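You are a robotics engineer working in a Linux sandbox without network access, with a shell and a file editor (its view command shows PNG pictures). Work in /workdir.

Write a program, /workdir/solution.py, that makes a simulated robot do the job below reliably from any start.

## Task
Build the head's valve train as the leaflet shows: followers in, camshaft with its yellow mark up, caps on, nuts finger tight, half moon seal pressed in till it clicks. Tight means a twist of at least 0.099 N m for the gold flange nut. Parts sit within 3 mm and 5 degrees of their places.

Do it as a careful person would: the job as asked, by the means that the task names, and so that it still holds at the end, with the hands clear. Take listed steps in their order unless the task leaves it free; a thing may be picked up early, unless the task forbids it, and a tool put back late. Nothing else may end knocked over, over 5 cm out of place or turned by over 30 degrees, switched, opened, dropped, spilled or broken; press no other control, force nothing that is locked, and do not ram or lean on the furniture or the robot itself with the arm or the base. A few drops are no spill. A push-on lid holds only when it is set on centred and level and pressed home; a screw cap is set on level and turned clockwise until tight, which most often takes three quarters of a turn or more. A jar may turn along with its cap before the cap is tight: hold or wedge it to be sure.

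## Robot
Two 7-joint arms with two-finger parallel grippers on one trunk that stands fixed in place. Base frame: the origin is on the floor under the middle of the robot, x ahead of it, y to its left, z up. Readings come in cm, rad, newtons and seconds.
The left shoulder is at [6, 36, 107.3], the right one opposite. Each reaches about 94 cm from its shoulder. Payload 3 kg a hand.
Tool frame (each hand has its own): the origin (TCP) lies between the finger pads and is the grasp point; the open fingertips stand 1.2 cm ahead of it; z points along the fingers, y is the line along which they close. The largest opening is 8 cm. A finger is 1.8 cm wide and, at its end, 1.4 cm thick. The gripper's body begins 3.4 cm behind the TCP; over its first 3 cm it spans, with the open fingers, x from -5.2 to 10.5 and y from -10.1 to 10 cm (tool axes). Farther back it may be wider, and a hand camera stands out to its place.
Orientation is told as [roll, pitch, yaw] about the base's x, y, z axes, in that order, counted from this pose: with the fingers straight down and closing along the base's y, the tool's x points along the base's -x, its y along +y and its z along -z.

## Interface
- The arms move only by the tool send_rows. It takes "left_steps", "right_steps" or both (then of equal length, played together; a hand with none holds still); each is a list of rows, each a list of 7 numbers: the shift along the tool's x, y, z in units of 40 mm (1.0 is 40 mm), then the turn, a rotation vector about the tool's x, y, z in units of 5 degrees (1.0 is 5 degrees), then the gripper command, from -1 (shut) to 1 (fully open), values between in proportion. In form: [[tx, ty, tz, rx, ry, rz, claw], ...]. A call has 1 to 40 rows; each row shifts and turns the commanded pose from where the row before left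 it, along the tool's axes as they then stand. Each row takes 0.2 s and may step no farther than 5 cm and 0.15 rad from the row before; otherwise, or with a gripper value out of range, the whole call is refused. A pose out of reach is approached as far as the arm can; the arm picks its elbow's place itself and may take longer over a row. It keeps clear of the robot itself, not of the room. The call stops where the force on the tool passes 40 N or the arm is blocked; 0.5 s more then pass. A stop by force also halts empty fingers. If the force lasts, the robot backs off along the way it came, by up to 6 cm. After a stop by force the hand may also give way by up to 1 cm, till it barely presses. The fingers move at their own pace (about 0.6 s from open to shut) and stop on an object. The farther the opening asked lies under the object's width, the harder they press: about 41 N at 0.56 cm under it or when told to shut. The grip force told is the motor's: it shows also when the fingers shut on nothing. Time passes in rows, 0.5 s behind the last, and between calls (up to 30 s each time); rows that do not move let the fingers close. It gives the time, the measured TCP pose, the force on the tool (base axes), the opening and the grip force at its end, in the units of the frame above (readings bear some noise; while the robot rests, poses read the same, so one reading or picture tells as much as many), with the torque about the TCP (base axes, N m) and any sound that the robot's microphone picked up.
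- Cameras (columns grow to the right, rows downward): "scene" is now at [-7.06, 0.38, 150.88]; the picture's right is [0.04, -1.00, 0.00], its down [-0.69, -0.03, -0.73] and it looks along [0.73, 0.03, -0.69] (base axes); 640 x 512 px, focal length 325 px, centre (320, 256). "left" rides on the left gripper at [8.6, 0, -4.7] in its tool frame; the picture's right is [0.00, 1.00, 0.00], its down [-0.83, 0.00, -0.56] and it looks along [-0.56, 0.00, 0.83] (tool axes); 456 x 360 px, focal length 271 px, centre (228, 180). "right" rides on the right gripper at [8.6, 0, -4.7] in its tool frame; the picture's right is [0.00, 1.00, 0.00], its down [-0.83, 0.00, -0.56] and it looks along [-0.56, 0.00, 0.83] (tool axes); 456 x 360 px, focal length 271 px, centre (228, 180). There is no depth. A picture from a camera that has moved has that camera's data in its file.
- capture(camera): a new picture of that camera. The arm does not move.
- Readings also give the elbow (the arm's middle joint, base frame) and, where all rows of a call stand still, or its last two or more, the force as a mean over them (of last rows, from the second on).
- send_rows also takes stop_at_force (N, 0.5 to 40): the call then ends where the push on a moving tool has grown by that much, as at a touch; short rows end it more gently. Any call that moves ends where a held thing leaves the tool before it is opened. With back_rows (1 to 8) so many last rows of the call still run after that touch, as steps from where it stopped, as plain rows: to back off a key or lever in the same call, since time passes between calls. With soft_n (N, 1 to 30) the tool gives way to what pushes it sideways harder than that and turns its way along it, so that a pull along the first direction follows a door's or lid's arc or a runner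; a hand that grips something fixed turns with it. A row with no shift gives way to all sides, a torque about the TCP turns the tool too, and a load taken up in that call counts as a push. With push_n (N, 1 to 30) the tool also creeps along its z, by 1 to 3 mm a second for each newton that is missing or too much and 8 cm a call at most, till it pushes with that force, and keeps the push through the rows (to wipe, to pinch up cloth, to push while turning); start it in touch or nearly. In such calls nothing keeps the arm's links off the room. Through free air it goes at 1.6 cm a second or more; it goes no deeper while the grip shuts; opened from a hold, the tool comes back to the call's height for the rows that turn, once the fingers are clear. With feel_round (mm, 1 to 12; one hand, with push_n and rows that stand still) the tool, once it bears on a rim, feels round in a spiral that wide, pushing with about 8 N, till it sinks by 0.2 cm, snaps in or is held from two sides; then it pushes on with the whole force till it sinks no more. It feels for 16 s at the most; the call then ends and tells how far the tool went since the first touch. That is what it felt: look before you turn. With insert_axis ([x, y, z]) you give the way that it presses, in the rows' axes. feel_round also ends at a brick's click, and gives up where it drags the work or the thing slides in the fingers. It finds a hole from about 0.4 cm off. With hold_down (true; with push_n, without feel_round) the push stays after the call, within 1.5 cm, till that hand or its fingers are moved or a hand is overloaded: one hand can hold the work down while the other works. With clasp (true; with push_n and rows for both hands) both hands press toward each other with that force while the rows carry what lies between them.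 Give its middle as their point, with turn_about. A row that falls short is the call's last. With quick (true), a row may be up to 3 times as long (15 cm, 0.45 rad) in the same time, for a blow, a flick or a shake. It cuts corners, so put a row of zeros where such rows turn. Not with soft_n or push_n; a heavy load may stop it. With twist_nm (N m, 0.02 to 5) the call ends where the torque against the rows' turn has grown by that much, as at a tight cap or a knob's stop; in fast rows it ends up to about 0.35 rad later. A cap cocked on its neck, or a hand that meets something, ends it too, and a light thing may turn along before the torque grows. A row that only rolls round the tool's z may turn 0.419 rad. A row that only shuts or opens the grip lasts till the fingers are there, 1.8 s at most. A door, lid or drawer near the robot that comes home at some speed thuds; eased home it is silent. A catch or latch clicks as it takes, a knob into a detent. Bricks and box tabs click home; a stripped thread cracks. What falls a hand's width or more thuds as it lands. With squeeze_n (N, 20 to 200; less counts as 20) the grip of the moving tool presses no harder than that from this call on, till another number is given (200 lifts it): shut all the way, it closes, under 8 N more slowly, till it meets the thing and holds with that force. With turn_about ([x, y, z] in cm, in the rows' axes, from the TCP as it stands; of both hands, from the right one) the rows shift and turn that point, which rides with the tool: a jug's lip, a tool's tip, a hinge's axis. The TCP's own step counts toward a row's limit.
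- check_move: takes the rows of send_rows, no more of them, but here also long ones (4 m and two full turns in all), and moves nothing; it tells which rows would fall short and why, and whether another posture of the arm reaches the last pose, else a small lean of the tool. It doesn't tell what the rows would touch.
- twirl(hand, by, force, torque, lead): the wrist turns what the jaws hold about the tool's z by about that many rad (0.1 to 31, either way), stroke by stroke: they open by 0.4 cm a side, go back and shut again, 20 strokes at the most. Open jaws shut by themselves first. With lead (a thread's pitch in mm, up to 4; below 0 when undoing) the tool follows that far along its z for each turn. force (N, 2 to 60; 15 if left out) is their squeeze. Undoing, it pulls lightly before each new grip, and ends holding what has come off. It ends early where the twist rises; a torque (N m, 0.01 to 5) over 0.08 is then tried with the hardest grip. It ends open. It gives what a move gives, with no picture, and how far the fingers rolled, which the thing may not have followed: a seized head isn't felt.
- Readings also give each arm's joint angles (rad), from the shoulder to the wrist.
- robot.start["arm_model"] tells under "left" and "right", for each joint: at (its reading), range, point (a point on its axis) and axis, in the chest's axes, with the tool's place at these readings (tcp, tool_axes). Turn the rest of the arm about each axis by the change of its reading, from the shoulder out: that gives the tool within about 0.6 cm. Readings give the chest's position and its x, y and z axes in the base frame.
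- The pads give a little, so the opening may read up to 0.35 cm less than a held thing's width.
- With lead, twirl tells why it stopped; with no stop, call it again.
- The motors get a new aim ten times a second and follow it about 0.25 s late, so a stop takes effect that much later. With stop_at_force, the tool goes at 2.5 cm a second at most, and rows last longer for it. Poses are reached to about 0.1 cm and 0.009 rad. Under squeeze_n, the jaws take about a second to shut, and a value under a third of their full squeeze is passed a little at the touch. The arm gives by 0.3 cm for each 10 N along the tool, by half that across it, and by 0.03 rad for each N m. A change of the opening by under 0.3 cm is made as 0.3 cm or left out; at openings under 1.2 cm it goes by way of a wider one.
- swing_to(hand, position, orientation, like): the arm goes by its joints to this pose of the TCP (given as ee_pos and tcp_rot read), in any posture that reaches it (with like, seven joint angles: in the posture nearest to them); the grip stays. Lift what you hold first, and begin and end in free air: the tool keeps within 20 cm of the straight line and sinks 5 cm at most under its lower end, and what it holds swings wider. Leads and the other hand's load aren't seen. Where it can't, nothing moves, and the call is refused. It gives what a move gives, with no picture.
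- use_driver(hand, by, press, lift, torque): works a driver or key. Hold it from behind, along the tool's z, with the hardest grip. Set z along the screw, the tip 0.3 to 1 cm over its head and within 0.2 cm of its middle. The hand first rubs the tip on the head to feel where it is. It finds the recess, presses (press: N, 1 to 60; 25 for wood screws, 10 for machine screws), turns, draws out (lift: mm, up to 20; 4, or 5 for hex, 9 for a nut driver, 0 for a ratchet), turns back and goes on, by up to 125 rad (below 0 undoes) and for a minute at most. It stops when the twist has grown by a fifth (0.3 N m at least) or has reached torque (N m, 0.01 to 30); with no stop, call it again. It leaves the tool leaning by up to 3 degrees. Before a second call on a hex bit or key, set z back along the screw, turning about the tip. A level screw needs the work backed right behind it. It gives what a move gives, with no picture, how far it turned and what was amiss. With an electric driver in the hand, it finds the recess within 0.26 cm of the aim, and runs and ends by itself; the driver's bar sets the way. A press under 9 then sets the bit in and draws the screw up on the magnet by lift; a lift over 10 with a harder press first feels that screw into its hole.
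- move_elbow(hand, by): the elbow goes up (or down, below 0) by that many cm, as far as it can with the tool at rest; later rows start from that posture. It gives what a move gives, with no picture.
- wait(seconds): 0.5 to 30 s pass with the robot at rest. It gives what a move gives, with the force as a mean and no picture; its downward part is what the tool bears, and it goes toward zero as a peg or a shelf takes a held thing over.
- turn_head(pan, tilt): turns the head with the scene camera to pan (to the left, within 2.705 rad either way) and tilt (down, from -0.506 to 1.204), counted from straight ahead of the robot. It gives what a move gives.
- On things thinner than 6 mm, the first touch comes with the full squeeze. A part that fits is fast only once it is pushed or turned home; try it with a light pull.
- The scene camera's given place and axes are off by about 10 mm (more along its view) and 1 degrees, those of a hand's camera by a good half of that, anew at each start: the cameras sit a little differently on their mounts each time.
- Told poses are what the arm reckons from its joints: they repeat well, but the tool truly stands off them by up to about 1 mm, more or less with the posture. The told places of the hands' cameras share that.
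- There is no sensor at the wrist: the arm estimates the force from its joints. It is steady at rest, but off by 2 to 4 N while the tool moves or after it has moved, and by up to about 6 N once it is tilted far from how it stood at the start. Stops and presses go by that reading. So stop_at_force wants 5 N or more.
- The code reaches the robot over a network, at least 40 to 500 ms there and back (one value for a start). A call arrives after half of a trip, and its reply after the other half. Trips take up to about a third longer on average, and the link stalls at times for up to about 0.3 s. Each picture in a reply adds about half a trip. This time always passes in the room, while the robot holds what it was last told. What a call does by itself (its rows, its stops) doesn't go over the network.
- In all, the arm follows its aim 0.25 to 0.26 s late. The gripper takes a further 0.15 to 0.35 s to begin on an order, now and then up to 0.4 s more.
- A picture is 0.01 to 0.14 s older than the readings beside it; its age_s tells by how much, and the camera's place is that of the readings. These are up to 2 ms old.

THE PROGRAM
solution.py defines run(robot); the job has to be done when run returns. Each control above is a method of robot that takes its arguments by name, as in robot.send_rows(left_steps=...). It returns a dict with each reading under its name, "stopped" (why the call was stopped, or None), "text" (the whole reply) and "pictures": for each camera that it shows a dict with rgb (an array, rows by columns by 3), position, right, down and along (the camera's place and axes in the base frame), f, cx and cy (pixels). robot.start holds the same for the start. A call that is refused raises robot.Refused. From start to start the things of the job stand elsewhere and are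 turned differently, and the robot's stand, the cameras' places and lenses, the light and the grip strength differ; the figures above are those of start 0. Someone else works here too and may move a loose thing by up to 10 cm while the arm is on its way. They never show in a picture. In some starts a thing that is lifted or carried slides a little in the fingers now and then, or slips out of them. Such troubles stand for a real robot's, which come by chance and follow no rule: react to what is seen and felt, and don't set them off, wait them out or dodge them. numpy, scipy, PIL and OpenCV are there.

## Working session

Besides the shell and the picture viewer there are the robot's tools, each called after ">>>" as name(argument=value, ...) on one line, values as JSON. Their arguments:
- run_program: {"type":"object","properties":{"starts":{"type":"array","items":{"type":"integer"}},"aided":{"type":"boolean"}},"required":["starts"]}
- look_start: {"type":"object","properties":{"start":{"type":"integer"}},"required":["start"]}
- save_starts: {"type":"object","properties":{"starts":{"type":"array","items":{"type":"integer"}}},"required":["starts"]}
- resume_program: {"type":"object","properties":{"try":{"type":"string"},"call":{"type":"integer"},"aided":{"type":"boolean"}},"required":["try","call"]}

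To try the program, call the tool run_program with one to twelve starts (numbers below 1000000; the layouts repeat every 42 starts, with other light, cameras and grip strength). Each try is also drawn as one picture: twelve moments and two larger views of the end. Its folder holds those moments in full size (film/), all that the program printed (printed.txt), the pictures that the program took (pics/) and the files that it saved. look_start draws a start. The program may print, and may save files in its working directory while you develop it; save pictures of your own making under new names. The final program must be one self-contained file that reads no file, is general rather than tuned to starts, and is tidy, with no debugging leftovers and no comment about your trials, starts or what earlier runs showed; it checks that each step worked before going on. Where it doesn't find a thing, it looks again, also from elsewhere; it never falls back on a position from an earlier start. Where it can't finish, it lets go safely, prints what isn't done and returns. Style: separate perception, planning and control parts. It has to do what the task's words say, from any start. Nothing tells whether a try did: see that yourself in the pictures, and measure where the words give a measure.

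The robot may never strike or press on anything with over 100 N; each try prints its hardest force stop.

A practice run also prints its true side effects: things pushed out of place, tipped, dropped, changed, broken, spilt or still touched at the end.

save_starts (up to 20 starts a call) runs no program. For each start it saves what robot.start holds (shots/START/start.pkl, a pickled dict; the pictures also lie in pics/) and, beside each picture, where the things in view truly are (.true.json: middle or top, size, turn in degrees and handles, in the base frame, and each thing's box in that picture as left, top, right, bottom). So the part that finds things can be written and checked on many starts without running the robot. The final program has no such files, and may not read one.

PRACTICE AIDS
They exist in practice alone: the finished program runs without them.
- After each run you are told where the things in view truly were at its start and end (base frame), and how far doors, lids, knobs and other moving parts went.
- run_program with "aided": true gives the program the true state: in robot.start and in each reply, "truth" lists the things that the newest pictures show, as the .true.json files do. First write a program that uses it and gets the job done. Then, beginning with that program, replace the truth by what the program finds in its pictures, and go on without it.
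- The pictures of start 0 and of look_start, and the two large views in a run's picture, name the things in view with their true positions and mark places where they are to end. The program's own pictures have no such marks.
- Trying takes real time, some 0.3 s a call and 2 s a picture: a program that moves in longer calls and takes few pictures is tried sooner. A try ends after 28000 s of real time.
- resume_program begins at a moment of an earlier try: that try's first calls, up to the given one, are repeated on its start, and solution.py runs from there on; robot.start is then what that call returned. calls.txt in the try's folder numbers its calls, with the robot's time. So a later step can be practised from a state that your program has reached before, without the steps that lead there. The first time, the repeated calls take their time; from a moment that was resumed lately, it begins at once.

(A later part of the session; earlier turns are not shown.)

```bash
cd /workdir; grep -n "SWING\|POSTURE\|OFF AIM" runs/029*/log.txt | grep -v "\[ *[0-9]\{1,2\}\.[0-9]\]" | cut -c1-230 | head -40; tail -40 runs/029_start28/log.txt | grep -v "no way" | cut -c1-220 | head -5;  awk '/fit seal/{f=1} f' runs/029_start28/log.txt | grep -v "no way" | cut -c1-240
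```

```text
runs/029_start1/log.txt:382:[  817.7]      OFF AIM (0.02 9.60 3.12 | 180.0 27.0 0.0) (-0.00 9.61 3.69 | -179.7 27.3 0.1) [0.361, 1.178, 0.44, 0.883, -0.869, 0.836, -2.18] [1.4, -1.1, 5.2]
runs/029_start1/log.txt:384:[  822.0]      OFF AIM (-0.00 9.61 8.19 | -179.7 27.3 0.1) (0.01 9.62 7.67 | 179.8 26.8 0.2) [0.358, 1.122, 0.457, 0.885, -0.84, 0.895, -2.204] [-0.1, -0.8, -4.4]
runs/029_start16/log.txt:60:[  137.1]      OFF AIM (-4.38 109.97 27.94 | -10.1 -0.0 -0.0) (-22.17 -3.43 18.36 | -170.3 40.9 4.6) [1.08, 1.105, 0.504, 0.654, -1.173, 1.388, -1.506] [-1.6, 0.1, -0.7]
runs/029_start20/log.txt:343:[  680.2]      OFF AIM (-19.23 95.02 27.94 | -10.2 -0.0 -0.0) (-20.12 95.13 27.73 | -9.4 -0.2 0.1) [-1.204, 0.377, 0.703, 1.538, -0.25, 1.314, -0.635] [0.4, -0.7, 0.6]
runs/029_start26/log.txt:366:[  732.7]      OFF AIM (0.02 0.00 2.97 | 0.0 -11.0 0.0) (0.01 -0.04 3.44 | 0.3 -11.2 0.2) [0.257, 1.052, 0.351, 1.021, -0.468, 0.956, 0.649] [-0.6, -0.9, 0.3]
runs/029_start28/log.txt:191:[  335.2]      OFF AIM (-4.13 18.31 4.20 | -120.0 42.0 0.0) (-3.64 18.42 4.24 | -120.0 42.0 -0.2) [0.496, 0.918, 0.07, 1.225, -0.867, 1.194, -1.134] [0.6, 1.2, -1.7]
runs/029_start28/log.txt:265:[  484.9]      OFF AIM (-24.30 33.16 -5.49 | 150.0 42.0 0.0) (-24.91 33.19 -5.41 | 150.3 42.0 -0.1) [0.714, 1.171, 0.513, 1.126, -1.326, 1.276, -1.007] [-1.2, 0.5, 0.8]
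runs/029_start6/log.txt:216:[  457.1]      OFF AIM (-19.13 84.98 27.85 | -10.3 -0.0 -0.0) (-18.26 84.89 27.86 | -11.1 0.4 0.1) [-0.585, 0.354, -0.023, 1.461, 0.002, 1.33, -0.794] [0.8, 0.9, 0.3]
[ 1882.8]    look 106 left (-18.75 23.77 -9.55 | -178.7 -11.2 -0.3) true seal head [-18.83  23.84 -11.26] tool [ 0.26 -0.06  1.69] yaw 1.0 tilt 0 q 
[ 1882.8]    < seen [(-0.01 -0.02 0.79 | -90.0 0.0 168.0), 0.440] cpu 0.0
[ 1884.6]    > insert hold(0.01 0.00 0.83 | -90.0 0.0 169.0) (0.00 15.20 0.60 | 180.0 0.0 0.0)
[ 1890.7]      look 107 left (-0.01 15.40 2.73 | -90.1 -10.9 0.1) true seal head [ 0.07 15.32  1.04] tool [0.24 0.08 1.67] yaw 90.0 tilt 1 q 
[ 1890.7]      < seen [(0.01 0.01 0.77 | -90.0 0.0 169.2), 0.340] cpu 0.0
[ 1806.0]  > fit seal (0.00 15.20 0.00 | 0.0 0.0 0.0)
[ 1806.0]    > search seal
[ 1806.0]      > survey seal 5 -26
[ 1812.7]        look 99 right (-0.78 -15.87 9.14 | 120.5 41.9 0.1) true nut head [ 2.36 -9.6   2.44] tool [-7.31 -5.89  2.43] yaw -150.0 tilt 0 q 
[ 1812.7]        likeness seal(8.01 -26.06 -9.22 | 2.1 0.0 0.0) [view99] 0.26
[ 1812.7]        likeness seal(-3.87 -15.35 -9.07 | -5.3 0.0 0.0) [view99] 0.22
[ 1812.7]        likeness seal(12.07 -40.50 -10.70 | 164.9 0.0 0.0) [view99] 0.15
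[ 1812.7]        likeness seal(-2.47 -14.76 -9.14 | 176.5 0.0 0.0) [view99] 0.22
[ 1812.7]    < plan [seal(8.01 -26.06 -9.22 | 2.1 0.0 0.0), Leg[right take(8.01 -26.06 -8.71 | 2.1 -12.0 9.0) leave(-18.75 23.75 -9.87 | 90.0 -12.0 9.0) last=False w=1.3 cost=7.32]] cpu 1.9
[ 1812.7]    > measure seal(8.01 -26.06 -9.22 | 2.1 0.0 0.0) Leg[right take(8.01 -26.06 -8.71 | 2.1 -12.0 9.0) leave(-18.75 23.75 -9.87 | 90.0 -12.0 9.0) last=False w=1.3 cost=7.32]
[ 1820.4]      look 100 right (4.41 -19.79 5.26 | 120.2 32.0 0.1) true cap head [-0.04 -9.6   0.94] tool [-11.65  -1.29  -2.18] yaw -89.0 tilt 0 q 
[ 1826.5]      look 101 right (7.98 -26.07 -5.20 | 2.0 -12.1 8.9) true seal head [  8.   -26.08 -10.46] tool [ 1.08 -0.81  5.08] yaw -89.0 tilt 0 q 
[ 1826.5]      likeness seal(8.00 -26.20 -9.42 | 1.6 0.0 0.0) [view100, view101] 0.41
[ 1826.5]      likeness seal(8.02 -26.18 -9.44 | -178.1 0.0 0.0) [view100, view101] 0.41
[ 1826.5]      likeness seal(8.02 -26.16 -9.43 | -178.1 0.1 1.8) [view100, view101] 0.40
[ 1826.5]      likeness seal(8.02 -26.18 -9.44 | -178.1 0.0 0.0) [view100, view101] 0.41
[ 1826.5]      likeness seal(8.02 -26.18 -9.44 | -178.1 0.0 0.0) [view100] 0.39
[ 1826.5]      likeness seal(8.02 -26.18 -9.44 | -178.1 0.0 0.0) [view101] 0.44
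[ 1826.5]    < plan [seal(8.02 -26.18 -9.44 | -178.1 0.0 0.0), Leg[right take(8.02 -26.18 -8.93 | 1.9 -12.0 9.0) leave(-18.75 23.75 -9.87 | 90.0 -12.0 9.0) last=False w=1.3 cost=7.44]] cpu 2.3
[ 1826.5]    > grasp 
[ 1835.8]      #667 right 5 {'stop_at_force': 9} (8.01 -26.17 -8.97 | 2.0 -12.1 8.9) gap 2.6 F [-0.2, -0.5, 1.0] |  
[ 1837.6]      #668 right 3 {'squeeze_n': 25} (8.09 -26.23 -8.95 | 2.0 -11.7 9.0) gap 1.2 F [-0.1, -0.9, 0.7] |  
[ 1837.6]    < grasp (0.16 -0.08 0.47 | -178.1 -11.9 170.8) cpu 0.1
[ 1837.6]    look 102 right (8.09 -26.23 -8.95 | 2.0 -11.7 9.0) true seal head [  8.   -25.98 -10.36] tool [0.36 0.04 1.39] yaw -87.0 tilt 6 q 
[ 1837.6]    < seen [(0.09 -0.01 0.54 | -178.0 -18.0 170.6), 0.181] cpu 0.0
[ 1839.4]    > set_down hold(0.16 -0.08 0.47 | -178.1 -11.9 170.8) (-18.75 23.75 -10.38 | 90.0 0.0 0.0)
[ 1847.7]      look 103 right (-18.58 23.86 -7.59 | 89.8 -12.0 9.0) true seal head [-18.82  23.95  -8.96] tool [0.2  0.03 1.38] yaw 1.0 tilt 6 q 
[ 1847.7]      < seen [(0.16 0.03 0.26 | -178.1 -8.6 170.9), 0.216] cpu 0.0
[ 1847.7]      < seen [(0.16 0.04 0.27 | -178.1 -8.9 170.9), 0.220] cpu 0.0
[ 1852.0]      #674 right 15 {'stop_at_force': 6} (-18.66 24.01 -9.86 | 91.2 -3.2 8.9) gap 1.18 F [-0.4, -1.3, 1.3] | row 10 (right hand): TOUCH; the commanded pose now lies on the row's line, as far along as the tool got 
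[ 1855.0]    < plan [seal(-18.65 23.78 -10.08 | 89.8 -0.2 0.1), Leg[left take(-18.50 23.77 -9.30 | 179.9 -11.1 -0.2) leave(0.00 15.35 1.38 | -90.0 -11.0 0.0) last=True w=3.35 cost=0.63]] cpu 0.1
[ 1855.0]    > measure seal(-18.65 23.78 -10.08 | 89.8 -0.2 0.1) Leg[left take(-18.50 23.77 -9.30 | 179.9 -11.1 -0.2) leave(0.00 15.35 1.38 | -90.0 -11.0 0.0) last=True w=3.35 cost=0.63]
[ 1871.3]      look 104 left (-22.28 17.48 -5.72 | -119.8 41.9 0.1) true seal head [-18.83  23.84 -11.26] tool [ 1.69 -0.19  8.95] yaw 1.0 tilt 0 q 
[ 1874.9]      look 105 left (-18.46 23.76 -5.73 | 179.9 -10.8 -0.2) true seal head [-18.83  23.84 -11.26] tool [ 0.68 -0.06  5.5 ] yaw 1.0 tilt 0 q 
[ 1874.9]      likeness seal(-18.89 23.73 -10.36 | 91.3 -0.2 0.1) [view104, view105] 0.46
[ 1874.9]      likeness seal(-18.89 23.72 -10.35 | 91.5 -0.2 0.1) [view104, view105] 0.45
[ 1874.9]      likeness seal(-18.91 23.72 -10.38 | 91.3 0.1 -1.0) [view104, view105] 0.47
[ 1874.9]      likeness seal(-18.89 23.73 -10.36 | 91.3 -0.2 0.1) [view104, view105] 0.46
[ 1874.9]      likeness seal(-18.89 23.73 -10.36 | 91.3 -0.2 0.1) [view104] 0.37
[ 1874.9]      likeness seal(-18.89 23.73 -10.36 | 91.3 -0.2 0.1) [view105] 0.54
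[ 1874.9]    < plan [seal(-18.89 23.73 -10.36 | 91.3 -0.2 0.1), Leg[left take(-18.74 23.73 -9.58 | -178.6 -11.1 -0.2) leave(0.00 15.35 1.38 | -90.0 -11.0 0.0) last=True w=3.35 cost=0.63]] cpu 0.1
[ 1874.9]    > grasp 
[ 1880.1]      #684 left 5 {'stop_at_force': 9} (-18.75 23.77 -9.55 | -178.7 -11.2 -0.3) gap 4.68 F [-1.5, 1.1, 1.4] |  
[ 1882.8]      #685 left 3 {'squeeze_n': 25} (-18.75 23.77 -9.55 | -178.7 -11.2 -0.3) gap 3.19 F [-1.6, 1.0, 1.5] |  
[ 1882.8]    < grasp (0.01 0.00 0.83 | -90.0 0.0 169.0) cpu 0.0
[ 1882.8]    look 106 left (-18.75 23.77 -9.55 | -178.7 -11.2 -0.3) true seal head [-18.83  23.84 -11.26] tool [ 0.26 -0.06  1.69] yaw 1.0 tilt 0 q 
[ 1882.8]    < seen [(-0.01 -0.02 0.79 | -90.0 0.0 168.0), 0.440] cpu 0.0
[ 1884.6]    > insert hold(0.01 0.00 0.83 | -90.0 0.0 169.0) (0.00 15.20 0.60 | 180.0 0.0 0.0)
[ 1890.7]      look 107 left (-0.01 15.40 2.73 | -90.1 -10.9 0.1) true seal head [ 0.07 15.32  1.04] tool [0.24 0.08 1.67] yaw 90.0 tilt 1 q 
[ 1890.7]      < seen [(0.01 0.01 0.77 | -90.0 0.0 169.2), 0.340] cpu 0.0
[ 1890.7]      < seen [(-0.23 0.00 1.23 | -90.0 -0.0 146.6), 0.346] cpu 0.0
[ 1895.1]      #691 left 9 {'stop_at_force': 6} (0.06 16.12 1.41 | -90.2 -32.7 0.6) gap 3.3 F [-2.6, 0.1, 0.7] | row 9 (left hand): TOUCH; the commanded pose now lies on the row's line, as far along as the tool got 
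[ 1897.9]    > press_home seal(0.00 15.20 0.15 | 180.0 0.0 0.0)
[ 1900.9]      #694 left 3 {'squeeze_n': 20} (0.02 16.09 5.86 | -90.2 -32.7 0.6) gap 0.0 F [0.8, -0.3, -0.9] |  
[ 1906.0]      > press (-0.00 15.90 1.20 | 180.0 0.0 180.0) [1.500, -4.500] 30 0.100
[ 1918.6]        #698 left 62 {'stop_at_force': 30} (0.09 15.95 0.13 | -0.0 -0.1 -0.6) gap 0.0 F [-5.4, 4.8, 5.6] | row 11 (left hand): the force on the tool passed its limit at 42 N (the readings are from after the stop); the commanded pos
[ 1920.0]      < press -1.067 cpu 0.0
[ 1920.0]    PRINT the seal is not in its notch
[ 1920.0]    > search seal [ 0.11 15.82]
[ 1920.0]      > survey seal 0.108 15.824
[ 1934.4]        look 108 right (-9.02 21.16 5.34 | 150.3 42.0 0.1)  q [ 0.2  1.1  0.9  1.2 -1.6  1.3 -1.3]
[ 1934.4]        likeness seal(9.15 10.64 -10.38 | -0.9 0.0 0.0) [view108] 0.23
[ 1934.4]        likeness seal(-4.01 10.55 -10.72 | -0.7 0.0 0.0) [view108] 0.18
[ 1934.4]        likeness seal(2.06 7.00 -9.91 | 158.3 0.0 0.0) [view108] 0.15
[ 1934.4]        likeness seal(12.30 10.48 -10.87 | -1.0 0.0 0.0) [view108] 0.16
[ 1934.4]        likeness seal(2.78 34.27 -10.98 | 96.3 0.0 0.0) [view108] 0.17
[ 1934.4]      > survey seal -7 23
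[ 1941.4]        look 109 right (-16.15 28.33 5.29 | 150.3 42.0 0.1)  q [ 0.4  1.1  0.9  1.1 -1.6  1.4 -1.2]
[ 1941.4]        likeness seal(-0.31 35.47 -10.13 | 7.3 0.0 0.0) [view109] 0.20
[ 1941.4]        likeness seal(-21.42 32.80 -10.25 | -179.5 0.0 0.0) [view109] 0.17
[ 1941.4]        likeness seal(-2.61 34.20 -9.91 | 97.5 0.0 0.0) [view109] 0.17
[ 1941.4]        likeness seal(2.75 35.97 -10.60 | 6.3 0.0 0.0) [view109] 0.19
[ 1941.4]  PRINT stopped: gave up on a seal
[ 1966.2]  PRINT not done: 1 x seal
[ 1966.2]  END cpu 100.656407494
```

```bash
cd /workdir; ls; ls dev dev/src; wc -l dev/src/*.py; cat dev/build.sh
```

```text
dev
pics
runs
shots
solution.py
start0
summ.py
view
dev:
Q.pkl
all.py
ba0.py
base.py
base2.py
build.sh
debug.py
e1.py
e10.py
e11.py
e12.py
e13.py
e14.py
e2.py
e3.py
e4.py
e5.py
e6.py
e7.py
e8.py
e9.py
ed.py
lib.py
meas.py
mont.py
pairs.py
plan_test.py
resume.py
sheet.py
show.py
slides.py
src
src_028
tools.py
x_data.py
x_prep.py
x_skip.py
x_wrist.py

dev/src:
a_geometry.py
b_things.py
c_perception.py
d_finding.py
e_planning.py
f_control.py
g_job.py
  154 dev/src/a_geometry.py
  147 dev/src/b_things.py
  121 dev/src/c_perception.py
  243 dev/src/d_finding.py
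  381 dev/src/e_planning.py
  149 dev/src/f_control.py
  524 dev/src/g_job.py
 1719 total
#!/bin/bash
# usage: build.sh [final | extra.py ...]
cd /workdir
if [ "$1" = final ]; then cat dev/src/*.py > solution.py; else cat dev/src/*.py dev/debug.py "$@" > solution.py; fi
python -c "import ast;ast.parse(open('/workdir/solution.py').read())" && wc -l solution.py
```

```bash
cd /workdir; cat dev/src/a_geometry.py dev/src/b_things.py dev/src/c_perception.py
```

```text
"""Builds the valve train of a cylinder head with two arms.

The order is the leaflet's: followers, camshaft, caps, nuts, half moon seal.
Lengths are in cm, angles in degrees and forces in N; a pose is a 4 x 4 matrix.

The file has five parts: geometry, perception, planning, control and the job.
"""
import itertools
from contextlib import suppress
from dataclasses import dataclass, replace

import cv2
import numpy as np
from scipy.ndimage import gaussian_filter1d, map_coordinates
from scipy.optimize import least_squares
from scipy.spatial.transform import Rotation


class Trouble(Exception):
    """A step did not work out; the caller may try it again."""


# ============================================================================
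# Geometry: poses, and the shapes of the head, the parts and the hand
# ============================================================================

def shift(x=0.0, y=0.0, z=0.0):
    pose = np.eye(4)
    pose[:3, 3] = x, y, z
    return pose


def spin(x=0.0, y=0.0, z=0.0):
    """The pose turned by a rotation vector."""
    pose = np.eye(4)
    pose[:3, :3] = Rotation.from_rotvec([x, y, z], degrees=True).as_matrix()
    return pose


def inverse(pose):
    return np.linalg.inv(pose)


def apply(pose, points):
    return np.asarray(points, float) @ pose[:3, :3].T + pose[:3, 3]


def wrap(angle):
    return (angle + 180) % 360 - 180


def yaw_of(pose):
    return np.degrees(np.arctan2(pose[1, 0], pose[0, 0]))


def angle_between(a, b):
    return np.degrees(np.arccos(np.clip(a @ b / np.linalg.norm(a) / np.linalg.norm(b), -1, 1)))


def sin(angle):
    return np.sin(np.radians(angle))


def cos(angle):
    return np.cos(np.radians(angle))


FINGERS_DOWN = spin(y=180)


def tool_pose(position, yaw=0.0, pitch=0.0, roll=0.0):
    """A positive pitch leans the wrist away from the camera's side."""
    return shift(*position) @ spin(z=yaw) @ spin(y=pitch) @ spin(x=roll) @ FINGERS_DOWN


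def arc(radius, start=0, end=360, count=24):
    angles = np.linspace(start, end, count, endpoint=end - start < 360)
    return radius * np.c_[cos(angles), sin(angles)]


class Prism:
    """An anticlockwise outline drawn out from low to high along the last of its axes."""

    GRAIN = 0.04

    def __init__(self, outline, low, high, axes="xyz"):
        self.outline, self.low, self.high = np.array(outline, float), low, high
        self.axes = np.eye(3)[["xyz".index(axis) for axis in axes]]
        self.corner = self.outline.min(0) - 2 * self.GRAIN
        cells = np.round((self.outline - self.corner) / self.GRAIN).astype(np.int32)
        mask = cv2.fillPoly(np.zeros(cells.max(0)[::-1] + 3, np.uint8), [cells], 1)
        self.mask = cv2.erode(mask, np.ones((3, 3), np.uint8)).T > 0

    @property
    def corners(self):
        return np.array([[*corner, level] for corner in self.outline for level in (self.low, self.high)]) @ self.axes

    def contains(self, points):
        local = points @ self.axes.T
        cells = np.round((local[..., :2] - self.corner) / self.GRAIN).astype(int)
        cells = np.clip(cells, 0, np.array(self.mask.shape) - 1)
        between = (local[..., 2] > self.low + self.GRAIN) & (local[..., 2] < self.high - self.GRAIN)
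        return between & self.mask[cells[..., 0], cells[..., 1]]

    def edges(self, spacing):
        """Rows of point, tangent, normal (only where the surface is round) and dark side."""
        rows, none = [], np.zeros(3)
        sides = np.roll(self.outline, -1, 0) - self.outline
        normals = sides[:, ::-1] * [1, -1] / np.linalg.norm(sides, axis=1)[:, None]
        for corner, side, normal, before in zip(self.outline, sides, normals, np.roll(normals, 1, 0)):
            for share, level in itertools.product(shares(np.linalg.norm(side), spacing), (self.low, self.high)):
                rows.append([[*corner + share * side, level], [-normal[1], normal[0], 0], none, none])
            rounded = [*(normal + before) / 2, 0] if angle_between(normal, before) < 25 else none
            for share in shares(self.high - self.low, spacing):
                rows.append([[*corner, self.low + share * (self.high - self.low)], [0, 0, 1], rounded, none])
        return np.array(rows, float) @ self.axes


def shares(length, spacing):
    count = max(1, round(length / spacing))
    return (np.arange(count) + 0.5) / count


def dark_disc(centre, radius, count=24):
    """Edge rows of a hole or a dark face that looks along z."""
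    outward = np.c_[arc(1, count=count), np.zeros(count)]
    return np.stack([centre + radius * outward, np.cross([0, 0, 1], outward), 0 * outward, -outward], 1)


class Shape:
    """A part as the cameras see it: the edges of some prisms, and its dark discs."""

    def __init__(self, prisms, discs=(), spacing=0.25):
        self.prisms = prisms
        self.rows = np.concatenate([prism.edges(spacing) for prism in prisms] + list(discs))
        self.centre = (self.points.min(0) + self.points.max(0)) / 2

    @property
    def points(self):
        return self.rows[:, 0]

    @property
    def height(self):
        return max(prism.corners[:, 2].max() for prism in self.prisms)

    def seen_from(self, eye):
        """The edge rows that show from a point of the part's own frame."""
        sight = eye - self.points
        sight /= np.linalg.norm(sight, axis=1)[:, None]
        shows = np.abs(np.sum(self.rows[:, 2] * sight, 1)) < sin(7.5)
        shows &= np.abs(np.sum(self.rows[:, 1] * sight, 1)) < cos(20)
        rays = self.points[shows, None] + np.geomspace(0.1, 6, 24)[:, None] * sight[shows, None]
        hidden = np.any([prism.contains(rays).any(1) for prism in self.prisms], 0)
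        return self.rows[shows][~hidden]


# The head's frame lies on the camshaft's axis at the middle bearing, with z up,
# y toward the seal's end and x across, away from the robot.
BORES = (-12.3, -6.9, -2.7, 2.7, 6.9, 12.3)
BEARINGS = (0.0, 9.6, -9.6)
STUD_X, STUD_TOP = 2.4, 3.1
NOTCH_Y = 15.2
BENCH_Z, FLOOR_Z = -12.05, -2.55
BOLT_HOLES = np.array([[x, y, -2.25] for x in (-4.2, 4.2) for y in (-13.7, -4.8, 4.8, 13.7)])
BOLT_HOLE_RADIUS = 0.46

# Obstacles are blocks of (middle x, middle y, half x, half y, top) in their owner's frame.
HEAD_BLOCKS = (
    [(0, 0, 6.2, 15.4, FLOOR_Z), (0, 0, 7.4, 14, FLOOR_Z)]
    + [(x, y, 1.05, 1.05, z) for x, y, z in BOLT_HOLES]
    + [(side * 5.85, 0, 0.35, 15.4, 0) for side in (-1, 1)]
    + [(0, side * NOTCH_Y, 6.2, 0.3, 0) for side in (-1, 1)]
    + [(0, side * 11.3, 9.3, 2.0, BENCH_Z + 2.5) for side in (-1, 1)]
    + [(0, y, 3.35, 0.8, 0) for y in BEARINGS]
    + [(x, y, 0.4, 0.4, STUD_TOP) for x in (-STUD_X, STUD_X) for y in BEARINGS])
LEAFLET_BLOCKS = [(22.7 + step, 0, 10, 22.8, 1.6 * step - 2.9) for step in range(18)]
RACK_POSE, RACK_BLOCKS = shift(-4.4, 36.8) @ spin(z=8), [(37, 16.5, 38, 17.5, 16.5)]
IGNITION_BLOCKS = [(0, -73, 25, 20, 5), (35, -65, 20, 20, 18)]
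FIXED_BLOCKS = HEAD_BLOCKS + LEAFLET_BLOCKS + IGNITION_BLOCKS
REST_PLATE = -3.3
REST_BLOCKS = [(0, 0, 3.6, 13.5, REST_PLATE), (0, 9.6, 2.6, 1, 0), (0, -9.6, 2.6, 1, 0)]

SPROCKET_Y, MARK_RADIUS = -16.45, 3.1


@dataclass(eq=False)
class Kind:
    """A sort of part. Its frame has the axes of the head's when it is built in.

    It looks the same after a turn by symmetry about its z.
    """

    name: str
    shape: Shape
    symmetry: int


def follower_shape():
    return Shape([Prism(arc(1.48), 0, 2.55)], [dark_disc([0, 0, 2.6], 1.215, 48)])


def camshaft_shape():
    stretches = [(1.1, SPROCKET_Y, 14.0), (3.1, SPROCKET_Y - 0.35, SPROCKET_Y + 0.35)]
    stretches += [(1.2, y - 0.9, y + 0.9) for y in BEARINGS]
    stretches += [(1.6, y - 0.7, y + 0.7) for y in BORES]
    stretches += [(1.55, y - 0.15, y + 0.15) for y in (-8.45, -10.75)]
    return Shape([Prism(arc(radius), low, high, "zxy") for radius, low, high in stretches], spacing=0.4)


def cap_shape():
    back = [(3.35, 0), (3.35, 1.9), (1.7, 2), (0.8, 2.12), (-0.8, 2.12), (-1.7, 2), (-3.35, 1.9), (-3.35, 0)]
    body = Prism(np.vstack([back, arc(1.2, 180, 0, 12)]), -0.8, 0.8, "xzy")
    return Shape([body], [dark_disc([x, 0, 2], 0.42) for x in (-STUD_X, STUD_X)])


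def nut_shape():
    prisms = [Prism(arc(0.75, count=6), 0.15, 1.05), Prism(arc(0.78), 0, 0.15)]
    return Shape(prisms, [dark_disc([0, 0, z], 0.38) for z in (0, 1.1)], spacing=0.12)


def seal_shape(cradled=False):
    layers = [(1.67, -0.66, -0.35), (1.4, -0.55, 0.55), (1.67, 0.35, 0.66)]
    prisms = [Prism(arc(radius, 180, 360, 13), low, high, "xzy") for radius, low, high in layers]
    if cradled:
        block = [(-2.42, -0.84), (-2.42, -1.75), (2.42, -1.75), (2.42, -0.84)]
        prisms.append(Prism(np.vstack([block, arc(1.67, 330, 210, 9)]), -0.7, 0.7, "xzy"))
    shape = Shape(prisms, spacing=0.15)
    flush = np.all(np.abs(shape.points) < [1.38, 0.6, 0.01], 1) | (np.abs(np.abs(shape.points[:, 1]) - 0.55) < 1e-6)
    shape.rows = shape.rows[~flush]
    return shape


FOLLOWER = Kind("follower", follower_shape(), 10)
CAMSHAFT = Kind("camshaft", camshaft_shape(), 360)
CAP = Kind("cap", cap_shape(), 180)
NUT = Kind("nut", nut_shape(), 60)
SEAL = Kind("seal", seal_shape(), 180)
CRADLED_SEAL = seal_shape(cradled=True)


@dataclass(eq=False)
class Part:
    """One part. Its clarity tells how well the pictures showed it when it was found."""

    kind: Kind
    pose: np.ndarray
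    cradled: bool = False
    fitted: bool = False
    clarity: float = 0.0

    @property
    def shape(self):
        return CRADLED_SEAL if self.cradled else self.kind.shape

    @property
    def centre(self):
        return apply(self.pose, self.shape.centre)

    @property
    def foot(self):
        return apply(self.pose, self.shape.points)[:, 2].min()

    @property
    def upright(self):
        return self.pose[2, 2] > cos(12)

    def at(self, pose):
        return replace(self, pose=pose)

    def resting(self, x, y, level, yaw=0.0):
        """The part turned by a yaw and set on a level surface with its middle over x, y."""
        turned = self.at(spin(z=yaw) @ self.pose)
        return self.at(shift(x - turned.centre[0], y - turned.centre[1], level - turned.foot) @ turned.pose)


def box_points(x, y, z, spacing=0.9):
    """Points on the faces of a box that is given by its three spans."""
    ticks = [np.linspace(low, high, int(np.ceil(abs(high - low) / spacing)) + 1) for low, high in (x, y, z)]
    points = np.stack(np.meshgrid(*ticks), -1).reshape(-1, 3)
    return points[np.any((points == [x[0], y[0], z[0]]) | (points == [x[1], y[1], z[1]]), 1)]


# The hand in its tool frame: body, rear tab, camera and wrist.
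CAMERA_MOUNT = shift(8.6, 0, -4.7) @ spin(y=-34.17) @ spin(z=90)
HAND_BODY = np.vstack([
    box_points((-1.95, 1.95), (-10.1, 10.1), (-7, -3.4), 1.0),
    box_points((-3.1, 3.1), (-10.1, 10.1), (-11, -7), 2.1),
    box_points((-5.2, -3.1), (-1.8, 1.8), (-7, -4.5)),
    box_points((2, 9.5), (-1.8, 1.8), (-6, -4.7)),
    box_points((9.5, 10.8), (-1.8, 1.8), (-8, -6)),
    box_points((-4.8, 4.8), (-9.5, 9.5), (-15, -11), 2.4),
    box_points((-4.8, 4.8), (-4.8, 4.8), (-28, -15), 2.4)])
WRIST_BACK, WRIST_OFFSET = 20.7, 8.8
WRIST_JOINT = box_points((-6, 6), (-6, 6), (-6, 6), 3)


def finger_points(opening):
    finger = np.vstack([box_points((-0.9, 0.9), (0, 1.4), (-0.6, 1.2)),
                        box_points((-1.1, 1.1), (0, 2.0), (-1.8, -0.9)),
                        box_points((-1.1, 1.1), (0, 2.7), (-3.4, -2.2))]) + [0, opening / 2, 0]
    return np.vstack([finger, finger * [1, -1, 1]])


# ============================================================================
# Perception: the hand cameras, the head's place and the parts' poses
# ============================================================================

class View:
    """A hand camera's picture, with the poses of the tool and the camera and the fingers' gap.

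    With a relief, what that hides is left out when a part is fitted to the picture.
    """

    def __init__(self, picture, tool, mount, gap):
        self.rgb = picture["rgb"].astype(np.float32)
        self.focal = picture["f"]
        self.middle = np.array([picture["cx"], picture["cy"]]) - 0.5
        self.tool, self.mount, self.gap = tool, mount, gap
        self.edges = edge_field(self.rgb)
        self.relief = None

    @property
    def eye(self):
        return (self.tool @ self.mount)[:3, 3]

    def project(self, points, mount=None):
        local = apply(inverse(self.tool @ (self.mount if mount is None else mount)), points)
        return self.middle + self.focal * local[..., :2] / np.maximum(local[..., 2:], 1e-3)

    def shows(self, points, margin=2):
        """Which points are in the picture and not behind the fingers."""
        pixels = self.project(points)
        shown = np.all((pixels >= margin) & (pixels < np.array(self.rgb.shape[1::-1]) - margin), -1)
        eye = self.mount[:3, 3]
        sights = apply(inverse(self.tool), points) - eye
        for face in (1.0, -1.0):
            share = (face - eye[0]) / np.minimum(sights[..., 0], -1e-3)
            _, y, z = np.moveaxis(eye + share[..., None] * sights, -1, 0)
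            shown &= (share > 1) | (z > 1.35) | (np.abs(y) < self.gap / 2 - 0.05)
        return shown

    def colours(self, points):
        return sample(self.rgb, self.project(points))

    def plan(self, centre, radius, scale):
        """The level plane round a point as seen from above: colours, points, and which are in view."""
        steps = np.arange(-round(radius * scale), round(radius * scale) + 1) / scale
        points = centre + np.stack([*np.meshgrid(steps, steps), np.zeros((len(steps),) * 2)], -1)
        return self.colours(points), points, self.shows(points)


def sample(image, pixels):
    if image.ndim == 3:
        return np.stack([sample(image[..., channel], pixels) for channel in range(3)], -1)
    return map_coordinates(image, [pixels[..., 1], pixels[..., 0]], order=1, mode="nearest")


def edge_field(rgb):
    """Gradients as complex numbers that point to the brighter side: about 1 on a clear edge, 0 beside it."""
    smooth = cv2.GaussianBlur(rgb, (0, 0), 0.8)
    slopes = (cv2.Scharr(smooth, -1, 1, 0) + 1j * cv2.Scharr(smooth, -1, 0, 1)) / 32
    slope = np.take_along_axis(slopes, np.abs(slopes).argmax(2)[..., None], 2)[..., 0]
    strength = np.abs(slope).astype(np.float32)
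    grain = 0.3 + 1.5 * np.percentile(strength[strength > 0], 30)
    return slope / (cv2.dilate(strength, np.ones((5, 5), np.uint8)) + grain)


def visible_rows(part, view):
    rows = part.shape.seen_from(apply(inverse(part.pose), view.eye))
    return rows if view.relief is None else rows[~view.relief.hides(apply(part.pose, rows[:, 0]), view.eye)]


def edge_profiles(part, view, offsets):
    """The part's visible edge points, their normals in the picture, and the evidence along these."""
    rows = visible_rows(part, view)
    rows = rows[view.shows(apply(part.pose, rows[:, 0]))]
    points = apply(part.pose, rows[:, 0])
    pixels = view.project(points)
    along, darker = ((view.project(apply(part.pose, rows[:, 0] + 0.01 * rows[:, k])) - pixels) @ [1, 1j] for k in (1, 3))
    normals = 1j * along / np.abs(along)
    sides = -np.sign((darker * normals.conj()).real) * rows[:, 3].any(1)
    spots = (pixels @ [1, 1j])[:, None] + offsets * normals[:, None]
    slopes = sample(view.edges, np.stack([spots.real, spots.imag], -1)) * normals.conj()[:, None]
    evidence = np.maximum(slopes.real ** 2 - 3 * slopes.imag ** 2, 0) * (slopes.real * sides[:, None] >= 0)
    return points, np.c_[normals.real, normals.imag], evidence, 1.0 + np.abs(sides)


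def agreement(part, view):
    """The share of the part's edges that the picture bears out; edges of every direction must show."""
    _, normals, evidence, weights = edge_profiles(part, view, np.array([-0.7, 0, 0.7]))
    if len(weights) < 20 + len(visible_rows(part, view)) * (0.15 if part.kind is CAMSHAFT else 0.3):
        return 0.0
    directions = np.c_[cos(np.arange(0, 180, 22.5)), sin(np.arange(0, 180, 22.5))]
    groups = weights * (directions @ normals.T) ** 8
    return np.exp(np.mean(np.log(0.01 + groups @ evidence.max(1) / (groups.sum(1) + 1e-6))))


def moved(pose, pivot, motion):
    """The pose after a motion of (shift, rotation vector) about a point."""
    return shift(*pivot + motion[:3]) @ spin(*motion[3:]) @ shift(*-pivot) @ pose


def align(part, views, freedoms):
    """Fits a part to the pictures; each freedom is a motion as large as the doubt about it."""
    freedoms = np.array(freedoms, float)
    offsets = np.arange(-24, 24.1, 0.5)
    trials = np.random.default_rng(0).uniform(-1, 1, (2500, len(freedoms)))
    for width in (1, 0.5, 0.25, 0.1, 0.04):
        votes = np.zeros(len(trials))
        for view in views:
            points, normals, evidence, weights = edge_profiles(part, view, offsets)
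            if len(points) == 0:
                continue
            steps = [view.project(apply(moved(np.eye(4), part.centre, 0.01 * motion), points)) for motion in freedoms]
            gains = 100 * width * np.sum((np.array(steps) - view.project(points)) * normals, 2)
            blur = np.sqrt(np.mean(gains ** 2) * len(freedoms)) / len(trials) ** (1 / len(freedoms))
            evidence = gaussian_filter1d(evidence, 0.5 + 2 * blur, axis=1)
            cells = np.clip(np.round(2 * (trials @ gains - offsets[0])).astype(int), 0, len(offsets) - 1)
            votes += evidence[np.arange(len(points)), cells] @ weights
        best = trials[np.argsort(votes)[-1 if width > 0.2 else -8:]].mean(0)
        part = part.at(moved(part.pose, part.centre, width * best @ freedoms))
    return part
```

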